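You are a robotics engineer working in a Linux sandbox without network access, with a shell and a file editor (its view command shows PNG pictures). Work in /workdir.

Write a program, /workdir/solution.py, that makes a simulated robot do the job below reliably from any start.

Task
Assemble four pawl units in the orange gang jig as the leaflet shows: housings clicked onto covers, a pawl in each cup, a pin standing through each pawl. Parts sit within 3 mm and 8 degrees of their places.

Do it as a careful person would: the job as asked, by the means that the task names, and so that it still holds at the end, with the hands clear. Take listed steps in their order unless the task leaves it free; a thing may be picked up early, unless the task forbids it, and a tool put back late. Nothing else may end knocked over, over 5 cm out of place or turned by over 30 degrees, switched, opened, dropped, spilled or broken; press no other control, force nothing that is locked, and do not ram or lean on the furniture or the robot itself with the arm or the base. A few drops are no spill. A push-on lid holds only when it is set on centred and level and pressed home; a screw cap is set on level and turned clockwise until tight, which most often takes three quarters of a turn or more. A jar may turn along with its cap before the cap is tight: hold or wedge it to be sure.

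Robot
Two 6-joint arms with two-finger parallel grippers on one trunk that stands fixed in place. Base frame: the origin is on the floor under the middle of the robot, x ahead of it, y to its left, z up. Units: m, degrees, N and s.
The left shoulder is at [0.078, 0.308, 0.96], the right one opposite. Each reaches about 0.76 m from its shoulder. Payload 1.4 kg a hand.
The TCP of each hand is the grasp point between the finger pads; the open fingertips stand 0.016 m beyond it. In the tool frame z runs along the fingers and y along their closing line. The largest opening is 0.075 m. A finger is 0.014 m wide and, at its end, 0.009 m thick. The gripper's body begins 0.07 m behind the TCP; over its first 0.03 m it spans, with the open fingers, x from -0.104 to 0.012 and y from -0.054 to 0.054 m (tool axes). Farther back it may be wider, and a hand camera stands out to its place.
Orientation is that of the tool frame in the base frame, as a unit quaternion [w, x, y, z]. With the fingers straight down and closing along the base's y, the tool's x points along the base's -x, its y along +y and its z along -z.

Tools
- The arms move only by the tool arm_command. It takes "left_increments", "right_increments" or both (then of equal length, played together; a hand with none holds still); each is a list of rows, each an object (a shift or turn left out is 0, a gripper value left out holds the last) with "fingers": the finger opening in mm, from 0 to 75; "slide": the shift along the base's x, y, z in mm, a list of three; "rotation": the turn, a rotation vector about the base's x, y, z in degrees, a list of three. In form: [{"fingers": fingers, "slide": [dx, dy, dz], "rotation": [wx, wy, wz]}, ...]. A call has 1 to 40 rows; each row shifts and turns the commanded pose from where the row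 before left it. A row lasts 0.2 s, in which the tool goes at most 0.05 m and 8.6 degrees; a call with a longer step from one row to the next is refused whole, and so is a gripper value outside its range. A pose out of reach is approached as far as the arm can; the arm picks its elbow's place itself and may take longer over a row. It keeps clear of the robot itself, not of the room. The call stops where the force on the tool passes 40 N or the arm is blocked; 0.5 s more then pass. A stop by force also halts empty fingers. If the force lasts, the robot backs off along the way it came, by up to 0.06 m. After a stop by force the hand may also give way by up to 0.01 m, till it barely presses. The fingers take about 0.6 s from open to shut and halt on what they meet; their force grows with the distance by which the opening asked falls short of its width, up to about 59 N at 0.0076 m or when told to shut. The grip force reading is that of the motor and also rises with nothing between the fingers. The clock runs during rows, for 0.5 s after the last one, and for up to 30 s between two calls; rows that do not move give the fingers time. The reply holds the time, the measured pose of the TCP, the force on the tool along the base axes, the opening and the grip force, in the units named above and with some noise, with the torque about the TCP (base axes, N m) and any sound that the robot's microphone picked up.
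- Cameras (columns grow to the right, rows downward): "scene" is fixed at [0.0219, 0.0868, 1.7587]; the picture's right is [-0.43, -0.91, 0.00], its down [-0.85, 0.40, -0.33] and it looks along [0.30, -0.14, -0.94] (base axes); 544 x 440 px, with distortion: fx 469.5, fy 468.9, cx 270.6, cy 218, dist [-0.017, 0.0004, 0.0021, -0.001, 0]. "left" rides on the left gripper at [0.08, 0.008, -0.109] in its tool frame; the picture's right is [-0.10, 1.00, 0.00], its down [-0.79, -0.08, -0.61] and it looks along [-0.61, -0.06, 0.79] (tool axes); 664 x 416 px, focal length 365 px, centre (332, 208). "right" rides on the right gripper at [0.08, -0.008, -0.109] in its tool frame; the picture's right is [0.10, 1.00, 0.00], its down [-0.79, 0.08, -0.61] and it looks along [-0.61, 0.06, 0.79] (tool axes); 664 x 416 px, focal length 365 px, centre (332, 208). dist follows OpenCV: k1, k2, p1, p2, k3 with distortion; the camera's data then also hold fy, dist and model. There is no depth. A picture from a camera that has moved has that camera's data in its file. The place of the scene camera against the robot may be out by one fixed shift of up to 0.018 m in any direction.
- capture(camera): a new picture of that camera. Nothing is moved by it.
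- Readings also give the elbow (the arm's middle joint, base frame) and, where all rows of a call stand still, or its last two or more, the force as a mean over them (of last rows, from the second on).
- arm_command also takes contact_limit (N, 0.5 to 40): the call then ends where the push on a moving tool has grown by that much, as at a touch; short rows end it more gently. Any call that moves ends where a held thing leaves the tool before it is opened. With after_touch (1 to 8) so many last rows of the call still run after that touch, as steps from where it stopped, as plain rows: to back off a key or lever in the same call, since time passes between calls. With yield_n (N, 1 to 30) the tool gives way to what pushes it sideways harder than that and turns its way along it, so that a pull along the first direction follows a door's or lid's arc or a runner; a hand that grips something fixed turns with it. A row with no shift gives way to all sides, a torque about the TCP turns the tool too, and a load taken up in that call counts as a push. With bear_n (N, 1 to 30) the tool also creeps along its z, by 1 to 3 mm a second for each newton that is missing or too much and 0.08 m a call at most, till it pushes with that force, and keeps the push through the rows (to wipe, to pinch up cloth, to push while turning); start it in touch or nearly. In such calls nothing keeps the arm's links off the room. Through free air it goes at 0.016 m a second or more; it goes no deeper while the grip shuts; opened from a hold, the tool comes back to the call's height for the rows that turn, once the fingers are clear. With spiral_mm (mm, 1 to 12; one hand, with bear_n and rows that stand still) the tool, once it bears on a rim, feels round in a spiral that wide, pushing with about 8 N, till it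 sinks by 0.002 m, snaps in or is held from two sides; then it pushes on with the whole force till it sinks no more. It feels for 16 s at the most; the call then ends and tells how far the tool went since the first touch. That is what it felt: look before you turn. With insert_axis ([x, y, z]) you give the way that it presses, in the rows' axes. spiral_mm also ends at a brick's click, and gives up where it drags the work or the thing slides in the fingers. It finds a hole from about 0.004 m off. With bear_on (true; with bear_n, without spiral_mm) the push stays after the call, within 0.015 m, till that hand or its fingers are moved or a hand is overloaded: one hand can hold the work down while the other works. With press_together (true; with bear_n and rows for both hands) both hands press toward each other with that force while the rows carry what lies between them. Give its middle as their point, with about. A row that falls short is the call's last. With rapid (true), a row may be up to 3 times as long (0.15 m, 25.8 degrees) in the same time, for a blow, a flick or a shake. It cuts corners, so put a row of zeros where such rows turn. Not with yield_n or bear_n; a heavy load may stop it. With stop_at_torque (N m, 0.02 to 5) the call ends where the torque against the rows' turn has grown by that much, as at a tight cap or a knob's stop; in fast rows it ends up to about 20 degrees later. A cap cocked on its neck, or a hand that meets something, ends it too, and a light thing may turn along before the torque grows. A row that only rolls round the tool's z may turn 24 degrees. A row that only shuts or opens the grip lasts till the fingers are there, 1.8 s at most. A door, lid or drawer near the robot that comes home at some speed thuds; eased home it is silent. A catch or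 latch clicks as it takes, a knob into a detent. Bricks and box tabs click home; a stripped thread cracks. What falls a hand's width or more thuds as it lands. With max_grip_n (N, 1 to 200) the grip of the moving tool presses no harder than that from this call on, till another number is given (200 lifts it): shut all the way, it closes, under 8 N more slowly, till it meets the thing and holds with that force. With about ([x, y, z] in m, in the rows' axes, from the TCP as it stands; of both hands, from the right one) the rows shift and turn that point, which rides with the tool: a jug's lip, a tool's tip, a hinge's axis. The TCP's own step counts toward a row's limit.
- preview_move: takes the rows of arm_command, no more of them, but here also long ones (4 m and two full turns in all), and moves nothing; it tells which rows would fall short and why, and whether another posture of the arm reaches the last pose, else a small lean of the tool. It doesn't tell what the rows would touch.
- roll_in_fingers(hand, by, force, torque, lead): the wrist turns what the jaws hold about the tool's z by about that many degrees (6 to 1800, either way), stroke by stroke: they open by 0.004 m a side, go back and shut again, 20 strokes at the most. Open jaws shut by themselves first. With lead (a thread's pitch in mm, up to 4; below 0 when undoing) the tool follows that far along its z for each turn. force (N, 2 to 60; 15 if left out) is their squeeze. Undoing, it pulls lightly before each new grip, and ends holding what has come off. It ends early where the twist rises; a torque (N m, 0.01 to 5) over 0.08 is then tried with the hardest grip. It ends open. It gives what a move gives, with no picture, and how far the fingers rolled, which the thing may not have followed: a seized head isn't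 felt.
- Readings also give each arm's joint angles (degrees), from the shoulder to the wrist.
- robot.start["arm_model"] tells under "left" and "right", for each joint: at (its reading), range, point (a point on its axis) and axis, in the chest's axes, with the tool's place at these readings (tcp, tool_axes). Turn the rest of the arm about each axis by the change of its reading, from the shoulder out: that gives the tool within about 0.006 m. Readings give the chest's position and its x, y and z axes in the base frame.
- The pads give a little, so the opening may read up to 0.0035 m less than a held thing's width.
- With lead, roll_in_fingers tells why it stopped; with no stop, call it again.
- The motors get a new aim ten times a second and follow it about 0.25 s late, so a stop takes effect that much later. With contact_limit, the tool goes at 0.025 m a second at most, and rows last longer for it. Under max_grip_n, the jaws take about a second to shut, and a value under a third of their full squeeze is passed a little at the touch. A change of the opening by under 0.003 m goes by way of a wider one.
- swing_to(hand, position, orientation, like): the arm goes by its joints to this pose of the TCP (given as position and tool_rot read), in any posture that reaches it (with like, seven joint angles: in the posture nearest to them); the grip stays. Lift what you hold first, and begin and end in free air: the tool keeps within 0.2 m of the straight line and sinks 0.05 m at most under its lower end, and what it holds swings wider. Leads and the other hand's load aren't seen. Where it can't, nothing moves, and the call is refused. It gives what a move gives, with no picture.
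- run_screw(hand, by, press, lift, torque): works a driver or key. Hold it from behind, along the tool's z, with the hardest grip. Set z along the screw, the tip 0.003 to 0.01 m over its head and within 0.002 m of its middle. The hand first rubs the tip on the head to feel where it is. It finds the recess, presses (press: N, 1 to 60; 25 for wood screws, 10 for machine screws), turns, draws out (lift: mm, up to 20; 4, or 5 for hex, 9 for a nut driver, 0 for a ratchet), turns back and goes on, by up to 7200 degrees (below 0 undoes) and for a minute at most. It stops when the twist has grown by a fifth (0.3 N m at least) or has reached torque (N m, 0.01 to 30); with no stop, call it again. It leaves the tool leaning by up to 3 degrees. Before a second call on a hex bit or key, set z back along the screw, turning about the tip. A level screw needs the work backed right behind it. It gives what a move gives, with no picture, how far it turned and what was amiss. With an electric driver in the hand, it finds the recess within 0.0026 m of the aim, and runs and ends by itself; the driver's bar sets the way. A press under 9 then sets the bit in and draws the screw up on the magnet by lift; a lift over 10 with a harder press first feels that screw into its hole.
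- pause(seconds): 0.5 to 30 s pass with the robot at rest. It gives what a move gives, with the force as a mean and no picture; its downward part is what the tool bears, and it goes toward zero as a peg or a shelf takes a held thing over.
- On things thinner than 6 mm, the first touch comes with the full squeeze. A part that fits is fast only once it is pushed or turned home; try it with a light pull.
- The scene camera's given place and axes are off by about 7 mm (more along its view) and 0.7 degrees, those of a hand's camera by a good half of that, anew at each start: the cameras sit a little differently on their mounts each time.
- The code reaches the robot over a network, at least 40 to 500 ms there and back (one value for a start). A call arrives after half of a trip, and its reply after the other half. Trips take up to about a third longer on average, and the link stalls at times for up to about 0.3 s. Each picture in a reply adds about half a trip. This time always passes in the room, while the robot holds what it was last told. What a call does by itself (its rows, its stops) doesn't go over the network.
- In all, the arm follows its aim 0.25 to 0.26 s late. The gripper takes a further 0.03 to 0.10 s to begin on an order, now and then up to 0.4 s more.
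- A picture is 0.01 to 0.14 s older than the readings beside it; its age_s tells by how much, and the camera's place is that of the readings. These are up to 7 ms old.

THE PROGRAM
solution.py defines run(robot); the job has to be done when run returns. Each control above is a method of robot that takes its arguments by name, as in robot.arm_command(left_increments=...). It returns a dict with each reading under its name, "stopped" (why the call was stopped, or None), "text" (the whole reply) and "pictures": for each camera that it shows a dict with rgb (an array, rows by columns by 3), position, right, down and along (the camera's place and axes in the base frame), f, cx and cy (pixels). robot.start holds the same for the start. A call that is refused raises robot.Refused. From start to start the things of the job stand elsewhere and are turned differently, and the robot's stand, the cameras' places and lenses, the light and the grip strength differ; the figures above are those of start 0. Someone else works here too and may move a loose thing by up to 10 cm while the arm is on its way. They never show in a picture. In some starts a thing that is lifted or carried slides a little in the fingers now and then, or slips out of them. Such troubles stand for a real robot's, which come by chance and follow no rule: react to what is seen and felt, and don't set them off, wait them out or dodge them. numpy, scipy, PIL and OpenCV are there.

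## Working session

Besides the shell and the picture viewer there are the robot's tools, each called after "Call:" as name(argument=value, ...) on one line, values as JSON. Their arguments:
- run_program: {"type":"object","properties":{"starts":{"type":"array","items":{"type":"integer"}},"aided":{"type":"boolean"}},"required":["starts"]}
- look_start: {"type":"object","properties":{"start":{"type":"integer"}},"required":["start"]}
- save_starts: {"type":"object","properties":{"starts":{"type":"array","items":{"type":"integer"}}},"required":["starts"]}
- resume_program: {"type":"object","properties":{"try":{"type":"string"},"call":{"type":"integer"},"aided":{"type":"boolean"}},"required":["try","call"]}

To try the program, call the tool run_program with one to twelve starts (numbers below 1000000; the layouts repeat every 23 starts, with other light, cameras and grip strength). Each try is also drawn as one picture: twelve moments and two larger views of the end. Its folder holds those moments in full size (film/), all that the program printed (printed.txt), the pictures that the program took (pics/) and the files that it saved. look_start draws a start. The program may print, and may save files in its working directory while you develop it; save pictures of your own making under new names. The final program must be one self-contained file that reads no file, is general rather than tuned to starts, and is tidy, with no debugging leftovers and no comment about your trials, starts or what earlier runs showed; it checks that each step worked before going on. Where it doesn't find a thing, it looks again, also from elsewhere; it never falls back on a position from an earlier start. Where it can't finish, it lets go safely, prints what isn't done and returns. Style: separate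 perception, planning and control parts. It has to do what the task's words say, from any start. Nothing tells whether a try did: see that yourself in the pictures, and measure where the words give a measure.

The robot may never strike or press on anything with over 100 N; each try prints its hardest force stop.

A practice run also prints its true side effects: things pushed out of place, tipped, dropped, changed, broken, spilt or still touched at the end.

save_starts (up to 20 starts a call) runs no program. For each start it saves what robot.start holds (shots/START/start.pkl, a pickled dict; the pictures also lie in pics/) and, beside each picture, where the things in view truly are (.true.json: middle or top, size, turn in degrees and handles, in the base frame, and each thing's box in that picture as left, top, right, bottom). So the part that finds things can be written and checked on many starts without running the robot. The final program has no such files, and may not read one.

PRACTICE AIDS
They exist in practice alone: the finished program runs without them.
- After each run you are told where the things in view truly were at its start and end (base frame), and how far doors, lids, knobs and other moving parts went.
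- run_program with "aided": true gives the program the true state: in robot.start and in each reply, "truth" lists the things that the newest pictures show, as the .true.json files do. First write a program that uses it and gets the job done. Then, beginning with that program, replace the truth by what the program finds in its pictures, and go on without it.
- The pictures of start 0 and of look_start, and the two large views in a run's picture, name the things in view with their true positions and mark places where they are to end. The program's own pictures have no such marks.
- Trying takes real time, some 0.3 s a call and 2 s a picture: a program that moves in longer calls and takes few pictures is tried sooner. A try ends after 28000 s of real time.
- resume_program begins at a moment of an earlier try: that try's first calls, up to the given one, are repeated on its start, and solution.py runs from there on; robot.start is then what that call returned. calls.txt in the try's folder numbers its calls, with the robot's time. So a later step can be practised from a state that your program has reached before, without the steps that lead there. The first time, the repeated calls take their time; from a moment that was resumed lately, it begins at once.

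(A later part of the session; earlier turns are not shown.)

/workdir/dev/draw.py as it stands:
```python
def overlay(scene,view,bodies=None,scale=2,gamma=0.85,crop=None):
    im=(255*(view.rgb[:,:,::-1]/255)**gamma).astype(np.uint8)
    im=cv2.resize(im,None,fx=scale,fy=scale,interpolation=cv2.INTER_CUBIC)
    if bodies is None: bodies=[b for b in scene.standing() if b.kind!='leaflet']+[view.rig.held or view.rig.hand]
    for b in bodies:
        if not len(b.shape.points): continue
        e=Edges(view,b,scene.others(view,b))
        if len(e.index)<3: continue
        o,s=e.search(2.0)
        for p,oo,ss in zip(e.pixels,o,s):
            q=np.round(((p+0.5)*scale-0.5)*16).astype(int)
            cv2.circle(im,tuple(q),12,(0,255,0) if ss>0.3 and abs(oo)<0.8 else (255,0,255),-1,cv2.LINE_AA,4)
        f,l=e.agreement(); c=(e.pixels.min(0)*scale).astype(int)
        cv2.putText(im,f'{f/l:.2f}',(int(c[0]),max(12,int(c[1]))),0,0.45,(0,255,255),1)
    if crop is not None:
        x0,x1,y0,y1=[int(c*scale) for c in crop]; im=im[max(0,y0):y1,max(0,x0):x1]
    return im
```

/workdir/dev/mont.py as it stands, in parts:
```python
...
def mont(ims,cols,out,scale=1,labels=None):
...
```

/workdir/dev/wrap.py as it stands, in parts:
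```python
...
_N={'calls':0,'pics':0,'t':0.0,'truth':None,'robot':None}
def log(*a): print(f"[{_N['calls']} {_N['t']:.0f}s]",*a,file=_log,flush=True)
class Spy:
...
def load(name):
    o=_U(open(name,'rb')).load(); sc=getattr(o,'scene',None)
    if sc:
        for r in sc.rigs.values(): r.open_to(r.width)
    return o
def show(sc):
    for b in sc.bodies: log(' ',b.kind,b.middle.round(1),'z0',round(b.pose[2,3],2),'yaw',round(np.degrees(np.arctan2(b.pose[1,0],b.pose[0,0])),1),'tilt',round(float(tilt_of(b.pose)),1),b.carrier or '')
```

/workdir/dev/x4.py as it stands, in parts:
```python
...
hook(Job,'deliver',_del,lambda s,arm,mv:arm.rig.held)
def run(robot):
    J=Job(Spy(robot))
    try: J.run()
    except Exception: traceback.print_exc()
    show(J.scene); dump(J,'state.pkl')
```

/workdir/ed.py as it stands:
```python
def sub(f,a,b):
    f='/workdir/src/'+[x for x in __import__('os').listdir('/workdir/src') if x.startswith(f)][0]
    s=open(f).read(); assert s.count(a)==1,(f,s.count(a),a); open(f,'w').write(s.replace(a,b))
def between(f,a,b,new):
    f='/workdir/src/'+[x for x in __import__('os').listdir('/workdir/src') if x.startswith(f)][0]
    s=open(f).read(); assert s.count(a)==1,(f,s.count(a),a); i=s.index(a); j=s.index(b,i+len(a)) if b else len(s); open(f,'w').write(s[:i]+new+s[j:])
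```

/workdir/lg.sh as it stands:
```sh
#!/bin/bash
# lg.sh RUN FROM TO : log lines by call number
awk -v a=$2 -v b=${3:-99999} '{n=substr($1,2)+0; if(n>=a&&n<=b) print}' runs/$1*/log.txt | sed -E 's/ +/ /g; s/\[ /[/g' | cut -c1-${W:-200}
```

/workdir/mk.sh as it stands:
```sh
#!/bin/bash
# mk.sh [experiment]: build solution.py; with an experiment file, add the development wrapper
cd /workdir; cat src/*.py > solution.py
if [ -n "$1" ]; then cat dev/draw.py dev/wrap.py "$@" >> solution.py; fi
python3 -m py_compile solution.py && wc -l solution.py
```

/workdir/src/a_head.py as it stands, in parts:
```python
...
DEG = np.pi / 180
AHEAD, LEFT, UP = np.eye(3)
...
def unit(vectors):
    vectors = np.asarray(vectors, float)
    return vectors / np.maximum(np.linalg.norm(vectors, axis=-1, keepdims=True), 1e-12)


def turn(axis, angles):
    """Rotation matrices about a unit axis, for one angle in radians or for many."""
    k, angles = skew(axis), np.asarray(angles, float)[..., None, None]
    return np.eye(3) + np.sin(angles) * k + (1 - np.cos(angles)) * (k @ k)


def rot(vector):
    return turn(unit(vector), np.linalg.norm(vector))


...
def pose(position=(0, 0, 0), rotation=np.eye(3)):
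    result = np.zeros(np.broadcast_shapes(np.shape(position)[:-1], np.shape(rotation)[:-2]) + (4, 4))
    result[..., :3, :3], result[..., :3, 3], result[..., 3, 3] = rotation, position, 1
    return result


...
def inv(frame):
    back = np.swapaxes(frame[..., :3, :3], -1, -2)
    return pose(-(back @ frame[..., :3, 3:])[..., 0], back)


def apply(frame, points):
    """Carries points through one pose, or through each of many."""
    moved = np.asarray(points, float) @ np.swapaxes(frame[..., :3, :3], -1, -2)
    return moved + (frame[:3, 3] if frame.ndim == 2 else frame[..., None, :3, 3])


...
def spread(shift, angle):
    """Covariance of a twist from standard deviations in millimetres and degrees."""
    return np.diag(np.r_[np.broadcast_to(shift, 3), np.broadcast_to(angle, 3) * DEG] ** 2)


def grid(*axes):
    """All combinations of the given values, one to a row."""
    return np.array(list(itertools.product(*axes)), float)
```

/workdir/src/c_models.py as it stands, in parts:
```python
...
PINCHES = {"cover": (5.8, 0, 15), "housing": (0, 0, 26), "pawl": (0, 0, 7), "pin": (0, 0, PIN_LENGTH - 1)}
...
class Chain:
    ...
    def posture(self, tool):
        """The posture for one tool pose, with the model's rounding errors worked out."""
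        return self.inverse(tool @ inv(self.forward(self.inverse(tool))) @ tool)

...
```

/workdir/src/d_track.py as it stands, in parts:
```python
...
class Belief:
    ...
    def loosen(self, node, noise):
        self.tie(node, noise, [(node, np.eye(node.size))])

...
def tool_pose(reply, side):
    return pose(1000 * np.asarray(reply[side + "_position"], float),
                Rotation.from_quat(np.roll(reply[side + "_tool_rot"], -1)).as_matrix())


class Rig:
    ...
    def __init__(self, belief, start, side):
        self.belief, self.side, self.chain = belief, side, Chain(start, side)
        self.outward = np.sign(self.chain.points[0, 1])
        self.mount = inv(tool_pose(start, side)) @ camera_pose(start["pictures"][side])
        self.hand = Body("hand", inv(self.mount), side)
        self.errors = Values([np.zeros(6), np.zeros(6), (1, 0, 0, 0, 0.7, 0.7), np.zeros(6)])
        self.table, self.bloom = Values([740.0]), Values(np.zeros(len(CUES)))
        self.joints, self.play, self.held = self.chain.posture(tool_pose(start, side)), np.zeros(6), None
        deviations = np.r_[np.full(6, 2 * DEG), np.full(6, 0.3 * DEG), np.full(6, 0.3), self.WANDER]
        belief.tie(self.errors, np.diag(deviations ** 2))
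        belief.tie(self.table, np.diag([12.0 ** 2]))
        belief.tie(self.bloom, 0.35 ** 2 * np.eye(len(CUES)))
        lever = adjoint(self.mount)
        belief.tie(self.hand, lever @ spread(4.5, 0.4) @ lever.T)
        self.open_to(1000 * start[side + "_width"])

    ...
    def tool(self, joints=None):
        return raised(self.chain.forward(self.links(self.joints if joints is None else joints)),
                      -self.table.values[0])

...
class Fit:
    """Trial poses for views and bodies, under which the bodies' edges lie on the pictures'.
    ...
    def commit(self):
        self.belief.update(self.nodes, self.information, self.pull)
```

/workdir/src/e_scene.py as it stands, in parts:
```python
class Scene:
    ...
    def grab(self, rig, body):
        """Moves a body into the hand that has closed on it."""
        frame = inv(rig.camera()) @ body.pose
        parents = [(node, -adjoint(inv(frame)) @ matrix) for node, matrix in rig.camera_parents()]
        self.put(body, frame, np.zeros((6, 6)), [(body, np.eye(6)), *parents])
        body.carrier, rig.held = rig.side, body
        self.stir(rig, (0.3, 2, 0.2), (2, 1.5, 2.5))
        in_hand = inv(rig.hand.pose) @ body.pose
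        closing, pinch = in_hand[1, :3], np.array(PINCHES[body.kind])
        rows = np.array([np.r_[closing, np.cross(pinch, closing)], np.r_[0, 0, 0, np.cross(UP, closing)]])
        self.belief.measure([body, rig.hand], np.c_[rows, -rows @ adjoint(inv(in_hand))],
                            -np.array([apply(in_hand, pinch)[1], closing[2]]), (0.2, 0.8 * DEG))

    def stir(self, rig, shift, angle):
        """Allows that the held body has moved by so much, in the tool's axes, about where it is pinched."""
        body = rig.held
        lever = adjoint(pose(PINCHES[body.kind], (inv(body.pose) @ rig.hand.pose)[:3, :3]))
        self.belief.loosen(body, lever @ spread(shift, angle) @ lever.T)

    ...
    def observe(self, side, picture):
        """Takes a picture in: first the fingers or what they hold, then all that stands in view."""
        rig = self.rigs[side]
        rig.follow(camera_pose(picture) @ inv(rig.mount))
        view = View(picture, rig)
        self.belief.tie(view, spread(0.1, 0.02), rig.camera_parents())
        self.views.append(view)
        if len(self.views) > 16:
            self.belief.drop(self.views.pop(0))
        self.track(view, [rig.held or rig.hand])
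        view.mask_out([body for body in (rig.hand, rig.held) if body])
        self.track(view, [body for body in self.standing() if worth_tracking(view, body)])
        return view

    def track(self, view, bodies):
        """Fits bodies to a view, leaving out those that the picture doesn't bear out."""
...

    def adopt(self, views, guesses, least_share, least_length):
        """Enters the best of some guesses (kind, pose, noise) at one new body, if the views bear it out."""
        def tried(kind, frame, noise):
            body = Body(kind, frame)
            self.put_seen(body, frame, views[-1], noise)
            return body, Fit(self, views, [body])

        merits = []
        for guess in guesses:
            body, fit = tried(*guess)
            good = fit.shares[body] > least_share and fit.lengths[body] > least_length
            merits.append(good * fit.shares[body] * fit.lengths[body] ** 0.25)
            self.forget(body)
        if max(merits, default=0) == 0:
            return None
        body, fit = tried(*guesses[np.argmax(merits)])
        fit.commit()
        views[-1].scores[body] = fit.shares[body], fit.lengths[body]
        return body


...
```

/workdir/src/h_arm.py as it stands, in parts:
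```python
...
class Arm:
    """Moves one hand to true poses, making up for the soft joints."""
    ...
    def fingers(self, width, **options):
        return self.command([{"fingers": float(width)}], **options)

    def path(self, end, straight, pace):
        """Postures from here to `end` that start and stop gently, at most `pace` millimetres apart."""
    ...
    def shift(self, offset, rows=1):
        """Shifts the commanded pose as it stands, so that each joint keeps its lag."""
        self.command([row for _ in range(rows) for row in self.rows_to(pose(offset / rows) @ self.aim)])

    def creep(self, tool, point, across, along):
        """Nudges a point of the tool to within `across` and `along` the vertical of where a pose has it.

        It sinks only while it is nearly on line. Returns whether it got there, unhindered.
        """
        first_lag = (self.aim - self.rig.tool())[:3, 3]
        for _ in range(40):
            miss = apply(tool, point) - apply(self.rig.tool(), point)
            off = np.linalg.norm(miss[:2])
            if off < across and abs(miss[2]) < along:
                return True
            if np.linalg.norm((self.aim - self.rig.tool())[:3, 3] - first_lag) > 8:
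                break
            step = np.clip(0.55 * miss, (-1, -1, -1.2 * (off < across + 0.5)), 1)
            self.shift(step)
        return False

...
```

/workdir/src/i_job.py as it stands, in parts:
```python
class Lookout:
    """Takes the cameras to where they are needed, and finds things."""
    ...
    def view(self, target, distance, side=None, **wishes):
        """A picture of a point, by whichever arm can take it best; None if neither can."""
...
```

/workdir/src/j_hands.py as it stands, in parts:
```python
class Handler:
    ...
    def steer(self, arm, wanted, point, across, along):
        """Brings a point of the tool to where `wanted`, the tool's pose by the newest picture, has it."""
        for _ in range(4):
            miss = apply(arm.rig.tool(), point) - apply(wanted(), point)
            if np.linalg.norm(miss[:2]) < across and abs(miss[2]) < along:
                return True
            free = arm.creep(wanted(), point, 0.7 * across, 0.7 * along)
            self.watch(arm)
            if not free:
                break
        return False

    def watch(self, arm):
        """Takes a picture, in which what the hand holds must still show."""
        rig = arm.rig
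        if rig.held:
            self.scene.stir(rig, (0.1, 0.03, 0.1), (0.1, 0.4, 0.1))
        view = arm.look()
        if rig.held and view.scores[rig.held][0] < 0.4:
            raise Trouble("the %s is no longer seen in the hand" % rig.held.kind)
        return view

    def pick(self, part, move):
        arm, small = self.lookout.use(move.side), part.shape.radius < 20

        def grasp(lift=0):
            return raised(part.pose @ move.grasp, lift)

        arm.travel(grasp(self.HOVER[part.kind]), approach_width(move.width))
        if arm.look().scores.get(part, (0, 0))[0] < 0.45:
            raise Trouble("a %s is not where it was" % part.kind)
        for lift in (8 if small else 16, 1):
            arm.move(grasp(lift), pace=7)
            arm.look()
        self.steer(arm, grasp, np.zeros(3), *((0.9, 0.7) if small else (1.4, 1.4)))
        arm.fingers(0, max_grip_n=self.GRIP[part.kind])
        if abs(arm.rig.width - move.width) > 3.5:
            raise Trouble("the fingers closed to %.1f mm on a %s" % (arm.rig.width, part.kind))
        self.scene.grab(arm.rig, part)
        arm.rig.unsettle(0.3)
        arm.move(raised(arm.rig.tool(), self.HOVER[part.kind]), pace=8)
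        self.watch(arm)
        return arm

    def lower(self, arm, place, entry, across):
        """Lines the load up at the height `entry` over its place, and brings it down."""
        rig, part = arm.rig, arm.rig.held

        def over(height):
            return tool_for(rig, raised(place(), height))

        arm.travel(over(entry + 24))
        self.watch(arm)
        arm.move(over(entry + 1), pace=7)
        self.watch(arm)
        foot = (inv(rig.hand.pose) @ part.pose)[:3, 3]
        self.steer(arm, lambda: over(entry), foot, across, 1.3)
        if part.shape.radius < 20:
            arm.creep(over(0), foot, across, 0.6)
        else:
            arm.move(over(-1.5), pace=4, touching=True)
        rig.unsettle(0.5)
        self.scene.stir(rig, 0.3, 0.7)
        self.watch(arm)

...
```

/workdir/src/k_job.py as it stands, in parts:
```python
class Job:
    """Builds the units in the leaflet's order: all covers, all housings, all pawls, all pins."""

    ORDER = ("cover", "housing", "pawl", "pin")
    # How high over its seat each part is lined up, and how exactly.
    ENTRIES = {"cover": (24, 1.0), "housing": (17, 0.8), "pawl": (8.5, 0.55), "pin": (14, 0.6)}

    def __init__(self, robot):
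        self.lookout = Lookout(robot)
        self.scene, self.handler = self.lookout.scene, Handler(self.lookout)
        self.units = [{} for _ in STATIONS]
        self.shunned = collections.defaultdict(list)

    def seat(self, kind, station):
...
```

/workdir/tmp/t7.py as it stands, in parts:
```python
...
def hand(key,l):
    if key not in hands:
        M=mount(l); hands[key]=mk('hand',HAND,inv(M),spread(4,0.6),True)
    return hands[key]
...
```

Call:
run_program(starts=[12], aided=true)

```text
start 12: the program ran to its end; ended at 614 s after 376 calls; force stops 0; side effects: unit pawl4 is still touched; picture: runs/015_start12/film.png
truly, at the start (base frame, m): small cover middle [0.363, -0.201, 0.75], turned -173.0 degrees; hub pawl middle [0.595, 0.254, 0.761], turned -90.0 degrees; small cover middle [0.663, -0.314, 0.75], turned 24.0 degrees; hub pawl middle [0.596, 0.21, 0.761], turned -50.0 degrees; small cover middle [0.462, -0.239, 0.75], turned -11.0 degrees; hub pawl middle [0.597, 0.168, 0.761], turned -10.0 degrees; small cover middle [0.455, -0.392, 0.75], turned -174.0 degrees; hub pawl middle [0.597, 0.125, 0.761], turned 30.0 degrees; small housing middle [0.332, 0.184, 0.757], turned -105.0 degrees; small housing middle [0.457, 0.145, 0.757], turned 163.0 degrees; small housing middle [0.562, 0.389, 0.757], turned -74.0 degrees; small housing middle [0.391, 0.355, 0.757], turned -82.0 degrees
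truly, at the end (base frame, m): small cover middle [0.5, -0.08, 0.767], turned 0.0 degrees; hub pawl middle [0.595, 0.254, 0.761], turned -90.0 degrees; small cover middle [0.5, 0.02, 0.767], turned 0.0 degrees; hub pawl middle [0.596, 0.21, 0.761], turned -50.0 degrees; small cover middle [0.396, -0.08, 0.767], turned 0.0 degrees; hub pawl middle [0.597, 0.168, 0.761], turned -10.0 degrees; small cover middle [0.396, 0.02, 0.767], turned 0.0 degrees; hub pawl middle [0.597, 0.125, 0.795], turned 55.0 degrees; small housing middle [0.391, -0.08, 0.794], turned 0.0 degrees; small housing middle [0.391, 0.02, 0.794], turned 0.0 degrees; small housing middle [0.495, -0.08, 0.794], turned 0.0 degrees; small housing middle [0.495, 0.02, 0.794], turned 0.0 degrees; leaflet middle [0.788, -0.006, 0.873], turned -78.0 degrees
Traceback (most recent call last):
  File "solution.py", line 2065, in run
    try: J.run()
         ~~~~~^^
  File "solution.py", line 1957, in run
    self.deliver(*self.fetch(kind))
                  ~~~~~~~~~~^^^^^^
  File "solution.py", line 1923, in fetch
    return self.handler.pick(part, move), move
           ~~~~~~~~~~~~~~~~~^^^^^^^^^^^^
  File "solution.py", line 2049, in g
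    r=f(*a,**k); after(b,r,*a,**k); return r
  File "solution.py", line 1837, in pick
    self.watch(arm)
    ~~~~~~~~~~^^^^^
  File "solution.py", line 1815, in watch
    raise Trouble("the %s is no longer seen in the hand" % rig.held.kind)
<run_path>.Trouble: the pawl is no longer seen in the hand
```

```bash
cd /workdir; ./lg.sh 015 0 | grep -v "] look\|] move\|yaw.*z0\|z0.*yaw"
```

```text
[28 98s] PICK cover [360.26 -199.42 15.05] tilt 0 right 0 w 69.7 goal [489.43 -78.58 17.38] lean 0 0
[37 115s] PICKED cover w 69.9 inhand [0.99 0.27 -0.42 -0.06 0.43 -0.01]
[43 130s] creep True n 1 from [1.04 -0.61 0.96] to [0.27 0.4 0.84]
[46 134s] DOWN [0.54 0.42 0.55] yaw -0.1 tilt 0.1
[49 139s] SEATED cover 0 [0.41 0.32 0.46] yaw -0.1 tilt 0.3
[49 139s] TRUE small cover [500. -80. 27.] 0.0 0 [17. 37.]
[49 139s] PICK cover [458.92 -237.58 15.07] tilt 0 right 2 w 58.06 goal [385.5 21.6 17.55] lean 0 0
[56 152s] creep True n 1 from [-0.7 -0.52 1.63] to [-0.81 -0.52 0.35]
[60 158s] PICKED cover w 57.5 inhand [0.4 0.01 2.03 -0.08 0.06 0.28]
[67 167s] creep True n 3 from [0.78 1.11 1.11] to [-0.11 -0.38 -0.41]
[70 171s] DOWN [0.02 0.33 6.21] yaw -0.1 tilt 0.2
[73 176s] SEATED cover 2 [-0.4 0.1 1.45] yaw 0.1 tilt 0.1
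[73 176s] TRUE small cover [396. -80. 27.] 0.0 0 [17. 37.]
[73 176s] PICK cover [659.34 -312.88 14.94] tilt 0 right 0 w 58.06 goal [489.26 21.15 17.38] lean 32 32
[81 189s] creep True n 2 from [-1.45 -1.11 -0.36] to [0.4 0.85 -0.86]
[85 194s] PICKED cover w 57.4 inhand [0.33 0.03 2.15 0.3 0.09 -0.28]
[92 205s] creep True n 3 from [-0.82 -1.3 2.89] to [0.23 -0.29 0.79]
[95 209s] DOWN [-0.29 -0.29 0.62] yaw -0.1 tilt 0.2
[98 214s] SEATED cover 1 [-0.18 -0.25 0.68] yaw -0.0 tilt 0.1
[98 214s] TRUE small cover [500. 20. 27.] 0.0 0 [17. 37.]
[98 214s] PICK cover [450.92 -389.84 14.95] tilt 0 right 0 w 69.7 goal [385.24 21.84 17.59] lean 8 8
[107 230s] PICKED cover w 69.3 inhand [0.35 -0.23 0.5 0.32 0.23 -0.18]
[126 257s] creep True n 15 from [2.73 1.32 4.57] to [-0.58 0.1 -0.23]
[129 260s] DOWN [-0.08 0.41 0.61] yaw -0.0 tilt 0.2
[132 265s] SEATED cover 3 [0.02 0.41 0.63] yaw -0.0 tilt 0.1
[132 265s] TRUE small cover [396. 20. 27.] 0.0 0 [17. 37.]
[132 265s] PICK housing [455.07 146.75 17.16] tilt 0 left 3 w 22.44 goal [385.15 21.68 36.93] lean 0 0
[145 293s] creep True n 6 from [-1. 2.92 -0.02] to [0.77 0.52 0.43]
[148 295s] creep True n 2 from [1.73 0.49 0.73] to [-0.1 -0.92 -0.15]
[152 300s] PICKED housing w 21.6 inhand [0.44 0.06 1.19 0.17 -0.11 -0.5 ]
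[166 323s] creep True n 9 from [0.41 -1.12 0.93] to [0.13 -0.14 0.38]
[169 326s] DOWN [0.03 0.2 1.22] yaw 0.0 tilt 0.2
[170 329s] TEXT None | left joints allow a turn about the tool's z of: [90.0, -150.0] / heard: snap
[174 334s] SEATED housing 3 [0.26 0.09 0.19] yaw -0.0 tilt 0.1
[174 334s] TRUE small housing [391. 20. 54.] 0.0 0 [37. 71.]
[174 334s] PICK housing [329.56 185.63 17.27] tilt 0 left 2 w 22.44 goal [384.98 -78.46 36.83] lean 0 0
[181 345s] creep True n 1 from [-0.03 0.5 1.62] to [0.11 0.51 0.06]
[185 350s] PICKED housing w 22.1 inhand [0.68 -0. 1.23 0.06 0.17 -0.11]
[207 378s] creep True n 16 from [-0.47 1.74 -2.16] to [-0.04 -0.3 0.01]
[210 381s] DOWN [0.36 -0.19 1.01] yaw 0.1 tilt 0.1
[211 384s] TEXT None | left joints allow a turn about the tool's z of: [60.0, -10.0] / heard: snap
[215 389s] SEATED housing 2 [0.23 -0.2 0.02] yaw 0.2 tilt 0.0
[215 389s] TRUE small housing [391. -80. 54.] 0.0 0 [37. 71.]
[215 389s] PICK housing [389.61 357.34 17.16] tilt 0 left 1 w 22.44 goal [489.2 21.22 36.78] lean 8 8
[224 406s] PICKED housing w 21.3 inhand [0.88 -0.01 0.11 0.02 0.1 -0.4 ]
[241 426s] creep False n 13 from [0.02 0.9 1.58] to [-0.69 0.67 -1.45]
[243 429s] TEXT None | left joints allow a turn about the tool's z of: [50.0, -10.0] / heard: snap
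[244 429s] DOWN [0.28 -0.35 0.27] yaw -0.1 tilt 0.3
[247 434s] SEATED housing 1 [0.31 -0.33 0.11] yaw -0.1 tilt 0.1
[247 434s] TRUE small housing [495. 20. 54.] 0.0 0 [37. 71.]
[247 434s] PICK housing [559.79 390.25 17.11] tilt 0 left 0 w 22.44 goal [488.84 -78.7 36.64] lean 32 32
[257 453s] creep True n 4 from [-0.78 -1.72 2.09] to [0.03 0.56 -0.96]
[261 458s] PICKED housing w 21.9 inhand [1.65 0.08 -0.01 0.16 0.08 -0.32]
[306 507s] creep False n 40 from [0.83 1.13 2.36] to [0.89 -0.82 1.47]
[309 511s] DOWN [0.08 -0.3 1.2 ] yaw -0.1 tilt 0.2
[310 513s] TEXT None | left joints allow a turn about the tool's z of: [160.0, -70.0] / heard: snap
[314 519s] SEATED housing 0 [-0.04 -0.26 0.34] yaw -0.4 tilt 0.1
[314 519s] TRUE small housing [495. -80. 54.] 0.0 0 [37. 71.]
[326 546s] PICK pawl [593.55 126.14 20.4 ] tilt 0 left 5 w 7.6 goal [463.89 38.18 47.21] lean 20 20
[372 610s] creep False n 40 from [-0.63 0.9 0.14] to [-0.5 0.37 0.77]
```

```bash
cd /workdir && ./lg.sh 015 326 | grep -v "yaw.*z0\|z0.*yaw"; ./lg.sh 015 67 72; cat > cr.py <<'E'
import sys,glob,cv2; sys.path.insert(0,'dev'); from mont import mont
# cr.py RUN cols scale x0 x1 y0 y1 n...   (crop of overlays, in picture pixels)
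r=sorted(glob.glob(f'runs/{sys.argv[1]}*'))[0]; x0,x1,y0,y1=[2*int(a) for a in sys.argv[4:8]]; ns=sys.argv[8:]
mont([cv2.imread(f'{r}/ov/{int(n):04d}.jpg')[y0:y1,x0:x1] for n in ns],int(sys.argv[2]),'tmp/m.png',float(sys.argv[3]),ns)
E
python3 cr.py 015 3 1.5 232 432 90 240 $(ls runs/015*/ov | tail -5 | cut -c1-4)
```

```text
[326 546s] look left 0.2s shift [1.17 0.14] han0.87/712 hou0.65/24 hou0.72/243 jig0.64/270 str0.83/778
[326 546s] PICK pawl [593.55 126.14 20.4 ] tilt 0 left 5 w 7.6 goal [463.89 38.18 47.21] lean 20 20
[327 567s] move l [588.8 126. 69. ] by 116.7 err [-4.03 -1.82 -5.61] rot [0.19 0.51 -0.18] F [-10.3, 4.1, 0.0] w 15.8
[328 567s] look left 0.3s shift [1.44 0.12] han0.79/757 hou0.87/108 jig0.61/254 str0.94/656 paw0.93/143 paw0.86/30 paw0.93/136 paw0.93/114
[329 570s] move l [588.8 126. 44.9] by 20.1 err [-2.3 1.65 -0.25] rot [0.19 0.71 -0.15] F [-0.3, -0.2, 1.0] w 15.8
[330 570s] look left 0.3s shift [1.07 0.05] han0.76/757 jig0.56/240 str0.93/702 paw0.95/154 paw0.95/140 paw0.95/120
[331 572s] move l [588.8 126. 37.9] by 7.5 err [-1.02 0.89 -0.99] rot [0.13 0.2 -0.01] F [2.1, -0.8, -0.3] w 15.8
[332 572s] look left 0.3s shift [0.51 0.07] han0.76/757 str0.93/716 paw0.97/160 paw0.94/145 paw0.92/94
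[372 610s] creep False n 40 from [-0.63 0.9 0.14] to [-0.5 0.37 0.77]
[373 610s] look left 0.3s shift [1.07 0.09] han0.74/757 str0.94/716 paw0.96/162 paw0.94/147 paw0.87/100
[375 614s] move l [589.6 126.1 71.6] by 32.0 err [-0.35 -0.06 1.59] rot [-0.03 0. 0.01] F [-8.4, 3.3, 0.7] w 6.2
[376 614s] look left 0.2s shift [1.55 0.14] paw0.39/89 hou0.82/105 jig0.86/165 str0.89/661 paw0.93/136 paw0.94/139
[67 167s] creep True n 3 from [0.78 1.11 1.11] to [-0.11 -0.38 -0.41]
[68 167s] look right 0.3s shift [0.33 0.14] cov0.84/625 hou0.72/345 cov0.92/195 jig0.86/1831
[69 171s] move r [381.3 -78.6 41.2] by 25.1 err [0.46 1.04 7.3 ] rot [0.04 0.11 -0.16] F [1.4, -0.5, 4.4] w 57.1
[70 171s] look right 0.3s shift [0.87 0.16] cov0.78/610 hou0.68/153 cov0.88/45 jig0.81/1782
[70 171s] DOWN [0.02 0.33 6.21] yaw -0.1 tilt 0.2
[72 176s] move r [382.2 -76.9 90.9] by 45.0 err [0.36 0.37 1.02] rot [-0.02 0.1 0.03] F [-0.6, 0.1, -0.4] w 67.3
```

View /workdir/tmp/m.png

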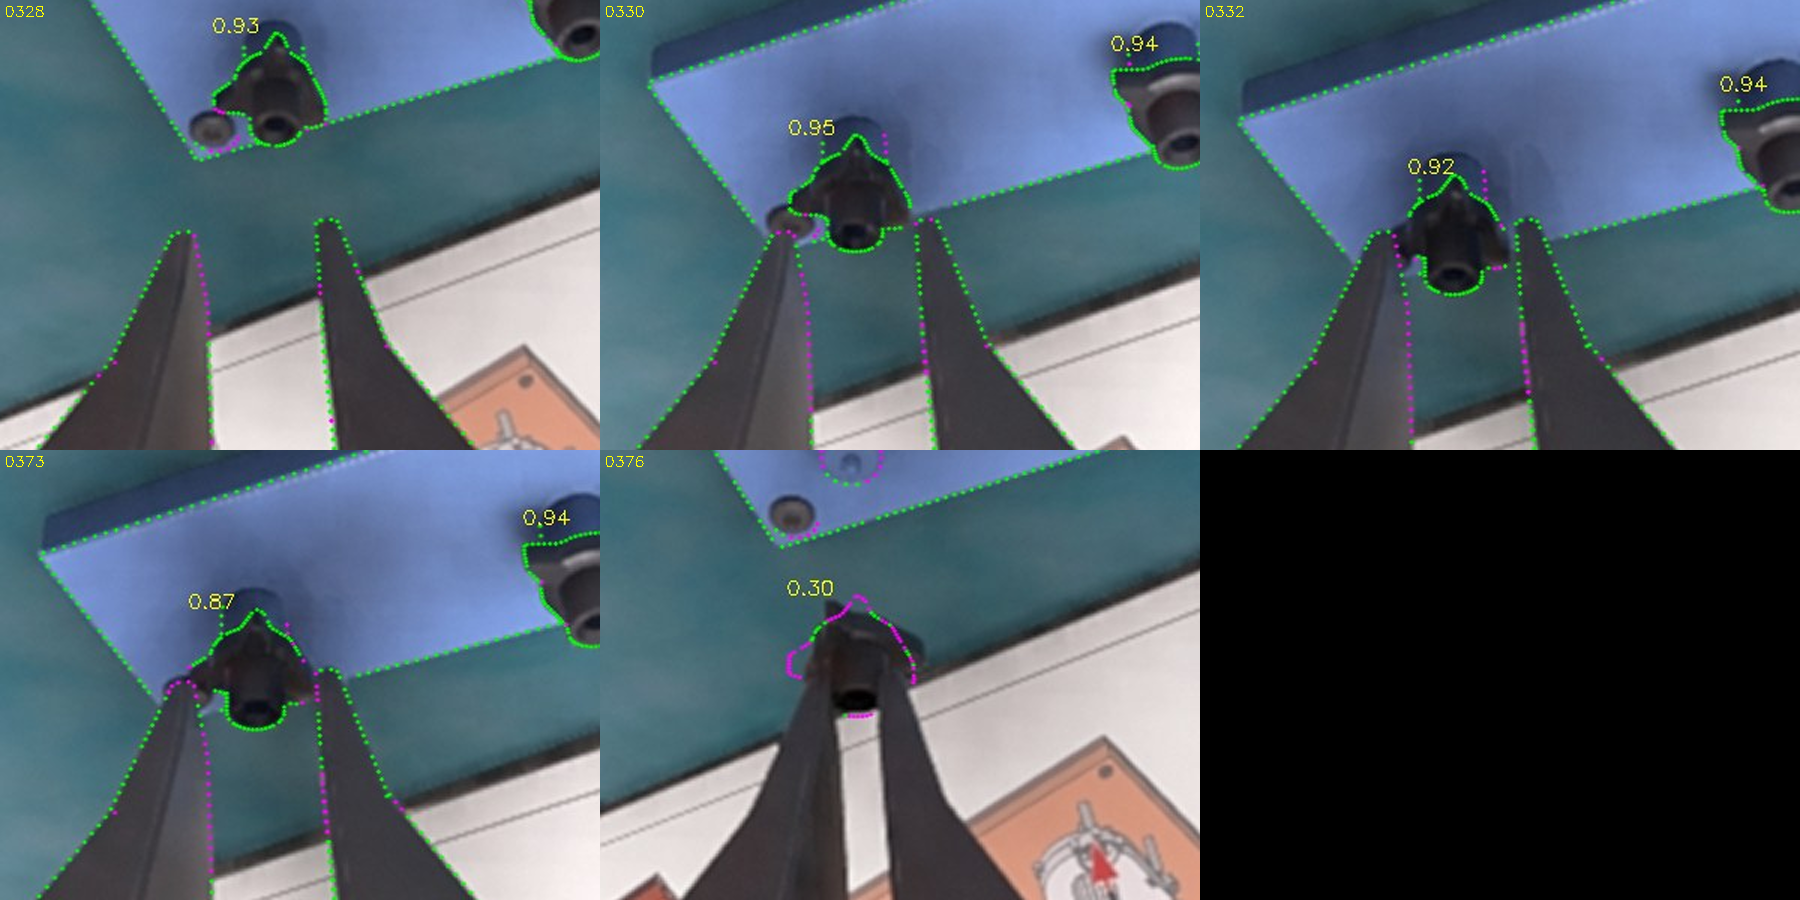

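```bash
cd /workdir && python3 - <<'E'
from ed import *
between('e','        self.track(view, [rig.held or rig.hand])','        view.mask_out','''        if rig.held:
            self.track_load(view)
        else:
            self.track(view, [rig.hand])
''')
sub('e','''    def adopt(self''','''    def track_load(self, view):
        """Fits what the hand holds; where that fits badly, tries whether it has slid or turned in the fingers."""
        rig, body = view.rig, view.rig.held
        fit = Fit(self, [view], [body])
        if fit.shares[body] < max(0.85 * rig.sureness, 0.45):
            start, cov, pinch = body.pose, self.belief.cov.copy(), pose(PINCHES[body.kind])
            closing = (inv(start) @ rig.hand.pose)[:3, 1]
            spins = range(-60, 61, 15) if body.kind == "pawl" else [0]
            trials = [(fit.shares[body] + 0.06, start, cov, fit)]
            for spin, swing in grid(spins, (-16, 0, 16)):
                body.pose, self.belief.cov = start, cov.copy()
                self.stir(rig, (1.5, 0.2, 1.5), (1.5, 7, 1.5))
                body.pose = start @ pinch @ pose(rotation=rot(swing * DEG * closing) @ turn(UP, spin * DEG)) @ inv(pinch)
                self.belief.loosen(body, spread(0, (0, 0, 7 * (body.kind == "pawl"))))
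                trial = Fit(self, [view], [body])
                trials.append((trial.shares[body] - abs(swing) / 500, body.pose, self.belief.cov, trial))
            _, body.pose, self.belief.cov, fit = max(trials, key=lambda trial: trial[0])
        view.scores[body] = fit.shares[body], fit.lengths[body]
        if fit.shares[body] > 0.4:
            fit.commit()
            rig.sureness = fit.shares[body]

    def adopt(self''')
sub('e','''        body.carrier, rig.held = rig.side, body
''','''        body.carrier, rig.held, rig.sureness = rig.side, body, 1.0
''')
sub('d','''        self.joints, self.play, self.held = self.chain.posture(tool_pose(start, side)), np.zeros(6), None
''','''        self.joints, self.play = self.chain.posture(tool_pose(start, side)), np.zeros(6)
        self.held, self.sureness = None, 0.0
''')
between('h','            step = np.clip(0.55','        return False','''            sinking = miss[2] < 0 and off > across + 0.5
            step = np.r_[unit(miss[:2]) * np.clip(0.5 * off, 0.5, 1) * (off > 0.7 * across),
                         np.sign(miss[2]) * np.clip(0.5 * abs(miss[2]), 0.5, 1.2) * (abs(miss[2]) > along and not sinking)]
            self.shift(step)
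''')
sub('j','0.7 * across, 0.7 * along','0.8 * across, 0.8 * along')
sub('j','(0.9, 0.7) if small else (1.4, 1.4)','(1.3, 1.0) if small else (1.8, 1.6)')
sub('k','"cover": (24, 1.0), "housing": (17, 0.8), "pawl": (8.5, 0.55), "pin": (14, 0.6)','"cover": (24, 1.2), "housing": (17, 1.0), "pawl": (8.5, 0.7), "pin": (14, 0.8)')
sub('j','arm.creep(over(0), foot, across, 0.6)','arm.creep(over(0), foot, across, 0.7)')
E
python3 - <<'E'
s=open('/workdir/dev/x4.py').read()
i=s.index('def run(robot)')
open('/workdir/dev/hooks.py','w').write(s[:i]); open('/workdir/dev/x4.py','w').write(s[i:])
E
sed -i 's#dev/wrap.py "\$@"#dev/wrap.py dev/hooks.py "$@"#' mk.sh
cat > dev/x5.py <<'E'
_cr=Arm.creep; _sh=Arm.shift; _T=[]
def cr(s,tool,pt,*a):
    _T[:]=[tool,pt]; r=_cr(s,tool,pt,*a); _T[:]=[]; return r
def sh(s,o,*a):
    _sh(s,o,*a)
    if _T: log('   step',o,'miss',apply(_T[0],_T[1])-apply(s.rig.tool(),_T[1]))
Arm.creep=cr; Arm.shift=sh
def run(robot):
    Spy(robot); J=load('/workdir/runs/015_start12/ck314.pkl'); _N['calls']=314; J.lookout.survey=lambda:0
    try: J.run()
    except Exception: traceback.print_exc()
    show(J.scene)
E
./mk.sh dev/x5.py; grep -n "^31[345] " runs/015*/calls.txt
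```

```text
2102 solution.py
313:313 518.8 s arm_command
314:314 519.0 s capture
315:315 523.1 s arm_command
```

Call:
resume_program(try="015_start12", call=314, aided=true)

```text
start 12: the program ran to its end; ended at 613 s after 48 calls; force stops 0; side effects: none; picture: runs/016_start12/film.png
truly, at the start (base frame, m): small cover middle [0.363, -0.201, 0.75], turned -173.0 degrees; hub pawl middle [0.595, 0.254, 0.761], turned -90.0 degrees; small cover middle [0.663, -0.314, 0.75], turned 24.0 degrees; hub pawl middle [0.596, 0.21, 0.761], turned -50.0 degrees; small cover middle [0.462, -0.239, 0.75], turned -11.0 degrees; hub pawl middle [0.597, 0.168, 0.761], turned -10.0 degrees; small cover middle [0.455, -0.392, 0.75], turned -174.0 degrees; hub pawl middle [0.597, 0.125, 0.761], turned 30.0 degrees; small housing middle [0.332, 0.184, 0.757], turned -105.0 degrees; small housing middle [0.457, 0.145, 0.757], turned 163.0 degrees; small housing middle [0.562, 0.389, 0.757], turned -74.0 degrees; small housing middle [0.391, 0.355, 0.757], turned -82.0 degrees
truly, at the end (base frame, m): small cover middle [0.5, -0.081, 0.767], turned -1.0 degrees; hub pawl middle [0.595, 0.254, 0.761], turned -90.0 degrees; small cover middle [0.5, 0.02, 0.767], turned 0.0 degrees; hub pawl middle [0.596, 0.21, 0.761], turned -50.0 degrees; small cover middle [0.396, -0.08, 0.767], turned 0.0 degrees; hub pawl middle [0.597, 0.168, 0.761], turned -10.0 degrees; small cover middle [0.396, 0.02, 0.767], turned 1.0 degrees; hub pawl middle [0.469, 0.037, 0.792], turned 2.0 degrees; small housing middle [0.391, -0.08, 0.794], turned 0.0 degrees; small housing middle [0.391, 0.02, 0.794], turned 0.0 degrees; small housing middle [0.495,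 -0.08, 0.794], turned 0.0 degrees; small housing middle [0.495, 0.02, 0.795], turned -1.0 degrees; leaflet middle [0.788, -0.006, 0.873], turned -78.0 degrees
Traceback (most recent call last):
  File "solution.py", line 2100, in run
    try: J.run()
         ~~~~~^^
  File "solution.py", line 1985, in run
    self.deliver(*self.fetch(kind))
    ~~~~~~~~~~~~^^^^^^^^^^^^^^^^^^^
  File "solution.py", line 2077, in g
    r=f(*a,**k); after(b,r,*a,**k); return r
                 ~~~~~^^^^^^^^^^^^
  File "solution.py", line 2089, in _del
    tru(part.kind,part.middle); dump(s,f'ck{_N["calls"]}.pkl')
                                ~~~~^^^^^^^^^^^^^^^^^^^^^^^^^^
  File "solution.py", line 2060, in dump
    with open(name,'wb') as f: _P(f).dump(o)
                               ~~~~~~~~~~^^^
AttributeError: Can't get local object 'run.<locals>.<lambda>'
```

```bash
cd /workdir; ls runs | tail -2; ./lg.sh 016 0 | grep -v "] look\|] move\|yaw.*z0\|z0.*yaw" | head -120
```

```text
015_start12
016_start12
[326 545s] PICK pawl [593.55 126.15 20.42] tilt 0 left 5 w 7.6 goal [463.9 38.19 47.19] lean 20 20
[333 578s] step [-0.5 0.04 -1.2 ] miss [-0.26 0.4 -2.91]
[334 579s] step [-0. 0. -1.2] miss [0.94 0.17 -0.62]
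[334 579s] creep True n 2 from [0.96 -0.08 5. ] to [-0.94 -0.17 0.62]
[336 580s] step [-0.04 0.5 -0.88] miss [0.57 0.45 0.29]
[336 580s] creep True n 1 from [0.06 -0.73 1.75] to [-0.57 -0.45 -0.29]
[340 585s] PICKED pawl w 7.1000000000000005 inhand [-0.44 0.22 -1.73 1.66 -0.67 4.98]
[347 597s] step [0.46 0.19 -0.74] miss [0.38 0.08 -0.52]
[347 597s] creep True n 1 from [-0.59 -0.25 1.47] to [-0.38 -0.08 0.52]
[349 599s] step [0. 0. -1.2] miss [1.05 -0.29 -5.36]
[350 600s] step [0.52 -0.14 -1.2 ] miss [1.68 -0.61 -3.48]
[351 601s] step [0.84 -0.31 -0. ] miss [0.81 -1.3 -2.67]
[352 602s] step [0.41 -0.65 -0. ] miss [0.06 -0.72 -3.05]
[353 602s] step [0.04 -0.5 -1.2 ] miss [-0.58 -0.3 -2.23]
[354 603s] step [-0.44 -0.23 -1.12] miss [-0.58 -0.46 -1.75]
[355 604s] step [-0.39 -0.31 -0.88] miss [-0.41 -0.55 -1.71]
[356 605s] step [-0.3 -0.4 -0.85] miss [-0.56 -0.19 -0.92]
[357 606s] step [-0.47 -0.16 -0.5 ] miss [-0.74 -0.11 -1.49]
[358 607s] step [-0.49 -0.08 -0.74] miss [-0.28 -0.2 -0.68]
[358 607s] creep True n 10 from [-0.31 -0.35 7.98] to [0.28 0.2 0.68]
[359 607s] DOWN [0.47 0. 0.93] yaw 0.7 tilt 0.2
[362 613s] SEATED pawl 1 [0.56 0.29 1.16] yaw 2.0 tilt 0.5
[362 613s] TRUE hub pawl [469. 37. 52.] 2.0 0 [47. 57.]
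```

```bash
cd /workdir && cat > res.sh <<'E'
#!/bin/bash
# res.sh RUN CALL [extra]: build a solution that resumes from a checkpoint
r=$(ls -d /workdir/runs/$1*|head -1)
cat > /workdir/tmp/res.py <<F
def run(robot):
    Spy(robot); J=load('$r/ck$2.pkl'); _N['calls']=$2; Lookout.survey=lambda s:0
    try: J.run()
    except Exception: traceback.print_exc()
    show(J.scene)
F
/workdir/mk.sh /workdir/tmp/res.py $3
E
chmod +x res.sh; ./res.sh 015 314
```

```text
2095 solution.py
```

Call:
resume_program(try="015_start12", call=314, aided=true)

```text
start 12: the program ran to its end; ended at 1283 s after 559 calls; force stops 0; side effects: none; picture: runs/017_start12/film.png
truly, at the start (base frame, m): small cover middle [0.363, -0.201, 0.75], turned -173.0 degrees; hub pawl middle [0.595, 0.254, 0.761], turned -90.0 degrees; small cover middle [0.663, -0.314, 0.75], turned 24.0 degrees; hub pawl middle [0.596, 0.21, 0.761], turned -50.0 degrees; small cover middle [0.462, -0.239, 0.75], turned -11.0 degrees; hub pawl middle [0.597, 0.168, 0.761], turned -10.0 degrees; small cover middle [0.455, -0.392, 0.75], turned -174.0 degrees; hub pawl middle [0.597, 0.125, 0.761], turned 30.0 degrees; small housing middle [0.332, 0.184, 0.757], turned -105.0 degrees; small housing middle [0.457, 0.145, 0.757], turned 163.0 degrees; small housing middle [0.562, 0.389, 0.757], turned -74.0 degrees; small housing middle [0.391, 0.355, 0.757], turned -82.0 degrees
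truly, at the end (base frame, m): small cover middle [0.5, -0.08, 0.767], turned -1.0 degrees; hub pawl middle [0.467, -0.063, 0.791], turned -3.0 degrees; pivot pin middle [0.363, 0.037, 0.793], turned -160.0 degrees; small cover middle [0.499, 0.02, 0.767], turned 2.0 degrees; hub pawl middle [0.365, -0.061, 0.791], turned 3.0 degrees; pivot pin middle [0.47, -0.064, 0.796], turned 149.0 degrees; small cover middle [0.396, -0.08, 0.767], turned -3.0 degrees; hub pawl middle [0.365, 0.037, 0.791], turned -7.0 degrees; small cover middle [0.396, 0.02, 0.767], turned 0.0 degrees; hub pawl middle [0.466, 0.036, 0.791], turned 12.0 degrees; pivot pin middle [0.469, 0.035, 0.796], turned -75.0 degrees; small housing middle [0.391, -0.08, 0.794], turned -3.0 degrees; small housing middle [0.391, 0.02, 0.794], turned -1.0 degrees; small housing middle [0.495, -0.08, 0.794], turned 0.0 degrees; small housing middle [0.494, 0.02, 0.794], turned 1.0 degrees; leaflet middle [0.788, -0.006, 0.873], turned -78.0 degrees
```

```bash
cd /workdir; ./lg.sh 017 0 | grep -v "] look\|] move\|yaw.*z0\|z0.*yaw" | head -120
```

```text
[326 543s] PICK pawl [593.52 126.11 20.47] tilt 0 left 5 w 7.6 goal [463.91 38.2 47.18] lean 20 20
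[337 577s] creep True n 5 from [1.44 -0.2 4.75] to [-0.83 -0.26 -0.79]
[341 582s] PICKED pawl w 6.2 inhand [0.1 1.39 -1.46 6.43 1.22 17.64]
[379 624s] creep True n 32 from [0.08 0.52 1.44] to [0.3 -0.16 0.72]
[393 637s] creep True n 13 from [0.83 0.39 0.64] to [0.43 -0.26 0.92]
[398 642s] creep True n 4 from [0.69 -0.56 0.9 ] to [-0.34 -0.08 0.21]
[412 654s] creep False n 13 from [-0.41 0.03 7.78] to [-0.12 -0.41 1.51]
[413 654s] DOWN [-0.15 -0.4 2.06] yaw 0.4 tilt 0.7
[414 658s] TEXT None | left joints allow a turn about the tool's z of: [90.0, -150.0] / heard: snap
[416 660s] SEATED pawl 1 [-0.99 0.14 -0.04] yaw 3.0 tilt 0.2
[416 660s] TRUE hub pawl [468. 37. 51.] 4.0 0 [46. 56.]
[416 660s] PICK pawl [593.87 168.87 20.44] tilt 0 left 8 w 7.6 goal [359.68 38.48 46.49] lean 10 10
[429 680s] creep True n 7 from [0.55 0.24 2.59] to [-0.51 0.34 0.66]
[442 692s] creep True n 12 from [-0.08 0.31 1.29] to [0.23 -0.41 0.34]
[446 697s] PICKED pawl w 6.5 inhand [-0.45 0.05 1.7 0.16 0.14 -1.3 ]
[478 732s] creep True n 26 from [1.54 0.45 1.73] to [-0.33 0.23 0.86]
[494 747s] creep False n 15 from [-0.39 0.58 8.01] to [0.93 -0.08 1.98]
[495 747s] DOWN [0.75 0.5 2.29] yaw -0.0 tilt 1.7
[498 751s] SEATED pawl 3 [0.41 1.91 1.86] yaw -1.0 tilt 0.9
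[498 751s] TRUE hub pawl [365. 39. 51.] -2.0 0 [46. 56.]
[498 751s] PICK pawl [593.19 211.76 20.48] tilt 0 left 5 w 7.6 goal [359.53 -61.93 47.38] lean 20 20
[516 778s] creep False n 10 from [-0.59 0.33 1.35] to [-0.45 0.34 -1.68]
[520 783s] PICKED pawl w 6.7 inhand [-0.01 -0.21 -1.07 -1.39 1.23 -4.95]
[532 802s] creep True n 6 from [1.55 -1.91 1.64] to [0.4 -0.34 -0.28]
[543 814s] creep True n 10 from [-0.26 -1.75 -3.63] to [0.33 0.45 0.66]
[554 824s] creep False n 10 from [0.58 0.34 8.11] to [-0.13 -1.12 3.5 ]
[555 824s] DOWN [-0.22 -1.12 3.67] yaw 7.9 tilt 3.0
[558 829s] SEATED pawl 2 [-0.23 -1.16 4.66] yaw 8.0 tilt 3.0
[558 829s] TRUE hub pawl [365. -62. 52.] 3.0 28 [43. 62.]
[558 829s] PICK pawl [592.11 255.38 20.52] tilt 0 left 0 w 7.6 goal [463.7 -61.99 46.14] lean 30 30
[574 854s] creep True n 10 from [-1.57 1.09 0.64] to [-0.31 0.97 0.8 ]
[578 859s] PICKED pawl w 6.8 inhand [0.11 -0.44 -0.52 -1.92 0.39 -5.26]
[591 881s] creep False n 7 from [2.02 -2.18 0.45] to [-1.79 2.36 -2.27]
[601 891s] creep False n 9 from [-1.5 1.88 5.12] to [1.28 -0.53 6.81]
[602 891s] DOWN [1.38 -1.33 7.05] yaw 0.5 tilt 0.5
[605 896s] SEATED pawl 0 [0.88 -2.27 4.36] yaw 0.5 tilt 1.6
[605 896s] TRUE hub pawl [469. -65. 54.] 0.0 30 [46. 62.]
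[610 912s] PICK pin [590.95 -182.92 19.9 ] tilt 1 right 44 w 4.92 goal [359.61 38.56 43.16] lean 9 8
[623 936s] creep True n 7 from [1.19 1.31 6.45] to [0.13 -0.77 -0.61]
[627 941s] PICKED pin w 3.9 inhand [-4.67 0.09 1.12 0.75 23.02 0.44]
[643 971s] creep True n 9 from [4.46 -0.58 -1.01] to [0.31 0.03 0.7 ]
[652 979s] creep True n 8 from [6.06 -1.44 -0.11] to [0.24 0.19 -0.78]
[664 990s] creep True n 11 from [-1.26 0.47 -1.6 ] to [-0.09 0.01 -0.25]
[687 1011s] creep False n 22 from [-0.32 -0.14 13.63] to [1.21 0.64 4.95]
[688 1011s] DOWN [-0.52 0.42 6.67] yaw -0.3 tilt 20.1
[691 1016s] SEATED pin 3 [0.21 -0. 7.09] yaw -90.3 tilt 20.4
[691 1016s] TRUE pivot pin [360. 37. 62.] -175.0 17 [49. 75.]
[691 1016s] PICK pin [590.92 -226.97 19.77] tilt 1 right 29 w 4.92 goal [359.49 -61.66 43.02] lean 8 8
[702 1046s] creep True n 2 from [-1.16 0.31 1.91] to [-0.9 0.39 -0.05]
[706 1051s] PICKED pin w 3.7 inhand [-5.1 0.04 0.78 0.63 23.42 0.38]
[729 1087s] creep True n 16 from [-0.63 0.42 2.3 ] to [0.37 0.31 0.86]
[747 1103s] creep False n 17 from [-0.22 0.14 13.82] to [0.19 1.31 3.36]
[748 1103s] DOWN [-2.75 -6.61 4.8 ] yaw -0.1 tilt 16.8
[751 1109s] SEATED pin 0 [-4.4 5.8 4.87] yaw -120.2 tilt 17.8
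[751 1109s] TRUE pivot pin [470. -64. 56.] 149.0 34 [44. 68.]
[751 1109s] PICK pin [591. -270.58 19.76] tilt 0 right 18 w 4.92 goal [359.61 -61.38 43.06] lean 8 8
[760 1133s] creep True n 2 from [-1.21 0.24 1.9 ] to [0.58 -0.03 -0.52]
[764 1138s] PICKED pin w 4.0 inhand [-4.68 -0.09 1.05 -0.11 21.77 0.07]
[794 1183s] creep True n 23 from [1.06 0.23 2.29] to [-0.32 0.54 0.07]
[810 1198s] creep False n 15 from [-0.35 0.44 14.02] to [0.43 -0.77 5.48]
[811 1198s] DOWN [1.33 1.43 5.83] yaw -0.4 tilt 2.7
[814 1204s] SEATED pin 2 [0.29 -2.14 5.98] yaw -120.4 tilt 3.1
[814 1204s] TRUE pivot pin [370. -77. 52.] -149.0 111 [45. 60.]
[814 1204s] PICK pin [590.98 -314.33 19.76] tilt 0 right 2 w 4.92 goal [463.95 38.71 43.02] lean 16 16
[823 1225s] creep True n 2 from [0.45 0.28 1.64] to [-0.11 0.49 -0.67]
[827 1230s] PICKED pin w 4.0 inhand [2.93 0.11 1.92 1.41 -7.41 -0.79]
[848 1258s] creep True n 16 from [0.85 0.04 -0.19] to [-0.61 0.16 -0.54]
[855 1265s] creep True n 6 from [-1.16 0.24 -1.09] to [0.28 0.16 0.18]
[869 1278s] creep False n 13 from [-0.06 -0.49 14.14] to [0.66 0.06 6.09]
[870 1278s] DOWN [5.25 -4.84 6.48] yaw 1.2 tilt 19.0
[873 1283s] SEATED pin 1 [6.97 -1.56 6.48] yaw 31.2 tilt 19.0
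[873 1283s] TRUE pivot pin [469. 35. 56.] -75.0 33 [44. 69.]
```

```bash
cd /workdir && ./lg.sh 017 610 692 | grep "look" | cut -c1-150; python3 cr.py 017 4 1.15 232 432 70 240 $(ls runs/017*/ov | cut -c1-4 | awk '$1>610 && $1<692' | tail -12)
```

```text
[610 912s] look right 0.6s shift [0.48 0.15] han0.90/678 hou0.68/93 hou0.83/156 jig0.71/420 str0.91/63 rac0.87/1022 pin0.64/83 pin0.65/82 pin0.62/75 p
[612 924s] look right 0.4s shift [0.86 0.18] han0.56/728 hou0.88/168 jig0.82/349 rac0.88/612 pin0.62/55
[614 926s] look right 0.2s shift [0.46 0.08] han0.47/728 hou0.88/118 jig0.78/375 rac0.86/583 pin0.51/65
[616 929s] look right 0.3s shift [0.19 0.04] han0.49/728 hou0.89/126 jig0.82/374 rac0.86/550 pin0.58/64
[624 936s] look right 0.2s shift [0.41 0.13] han0.40/728 hou0.85/75 jig0.79/367 rac0.87/560 pin0.51/67
[627 941s] look right 0.3s shift [0.31 0.08] pin0.65/26 hou0.89/162 jig0.84/356 rac0.90/522
[632 959s] look right 0.3s shift [0.72 0.18] pin0.65/26 hou0.63/870 hou0.44/990 hou0.51/54 jig0.82/964 paw0.91/96
[634 962s] look right 0.5s shift [1.01 0.22] pin0.62/34 hou0.61/1025 hou0.42/1035 jig0.78/961 paw0.82/110
[644 971s] look right 0.5s shift [0.79 0.19] pin0.69/55 hou0.60/1057 hou0.42/962 jig0.82/950 paw0.83/112 paw0.92/26
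[653 979s] look right 0.3s shift [0.56 0.11] pin0.67/53 hou0.61/1090 hou0.44/915 jig0.78/973 paw0.80/110 paw0.93/73
[665 990s] look right 0.3s shift [0.21 0.11] pin0.70/55 hou0.55/1081 hou0.42/923 jig0.82/972 paw0.83/116 paw0.97/62
[688 1011s] look right 0.8s shift [0.57 0.2 ] pin0.80/55 hou0.57/1139 hou0.48/939 jig0.81/998 paw0.79/121 paw0.14/57
[691 1016s] look right 0.9s shift [0.65 0.17] han0.75/723 hou0.74/940 hou0.46/957 jig0.82/943 paw0.87/104 paw0.13/56 pin0.55/50
```

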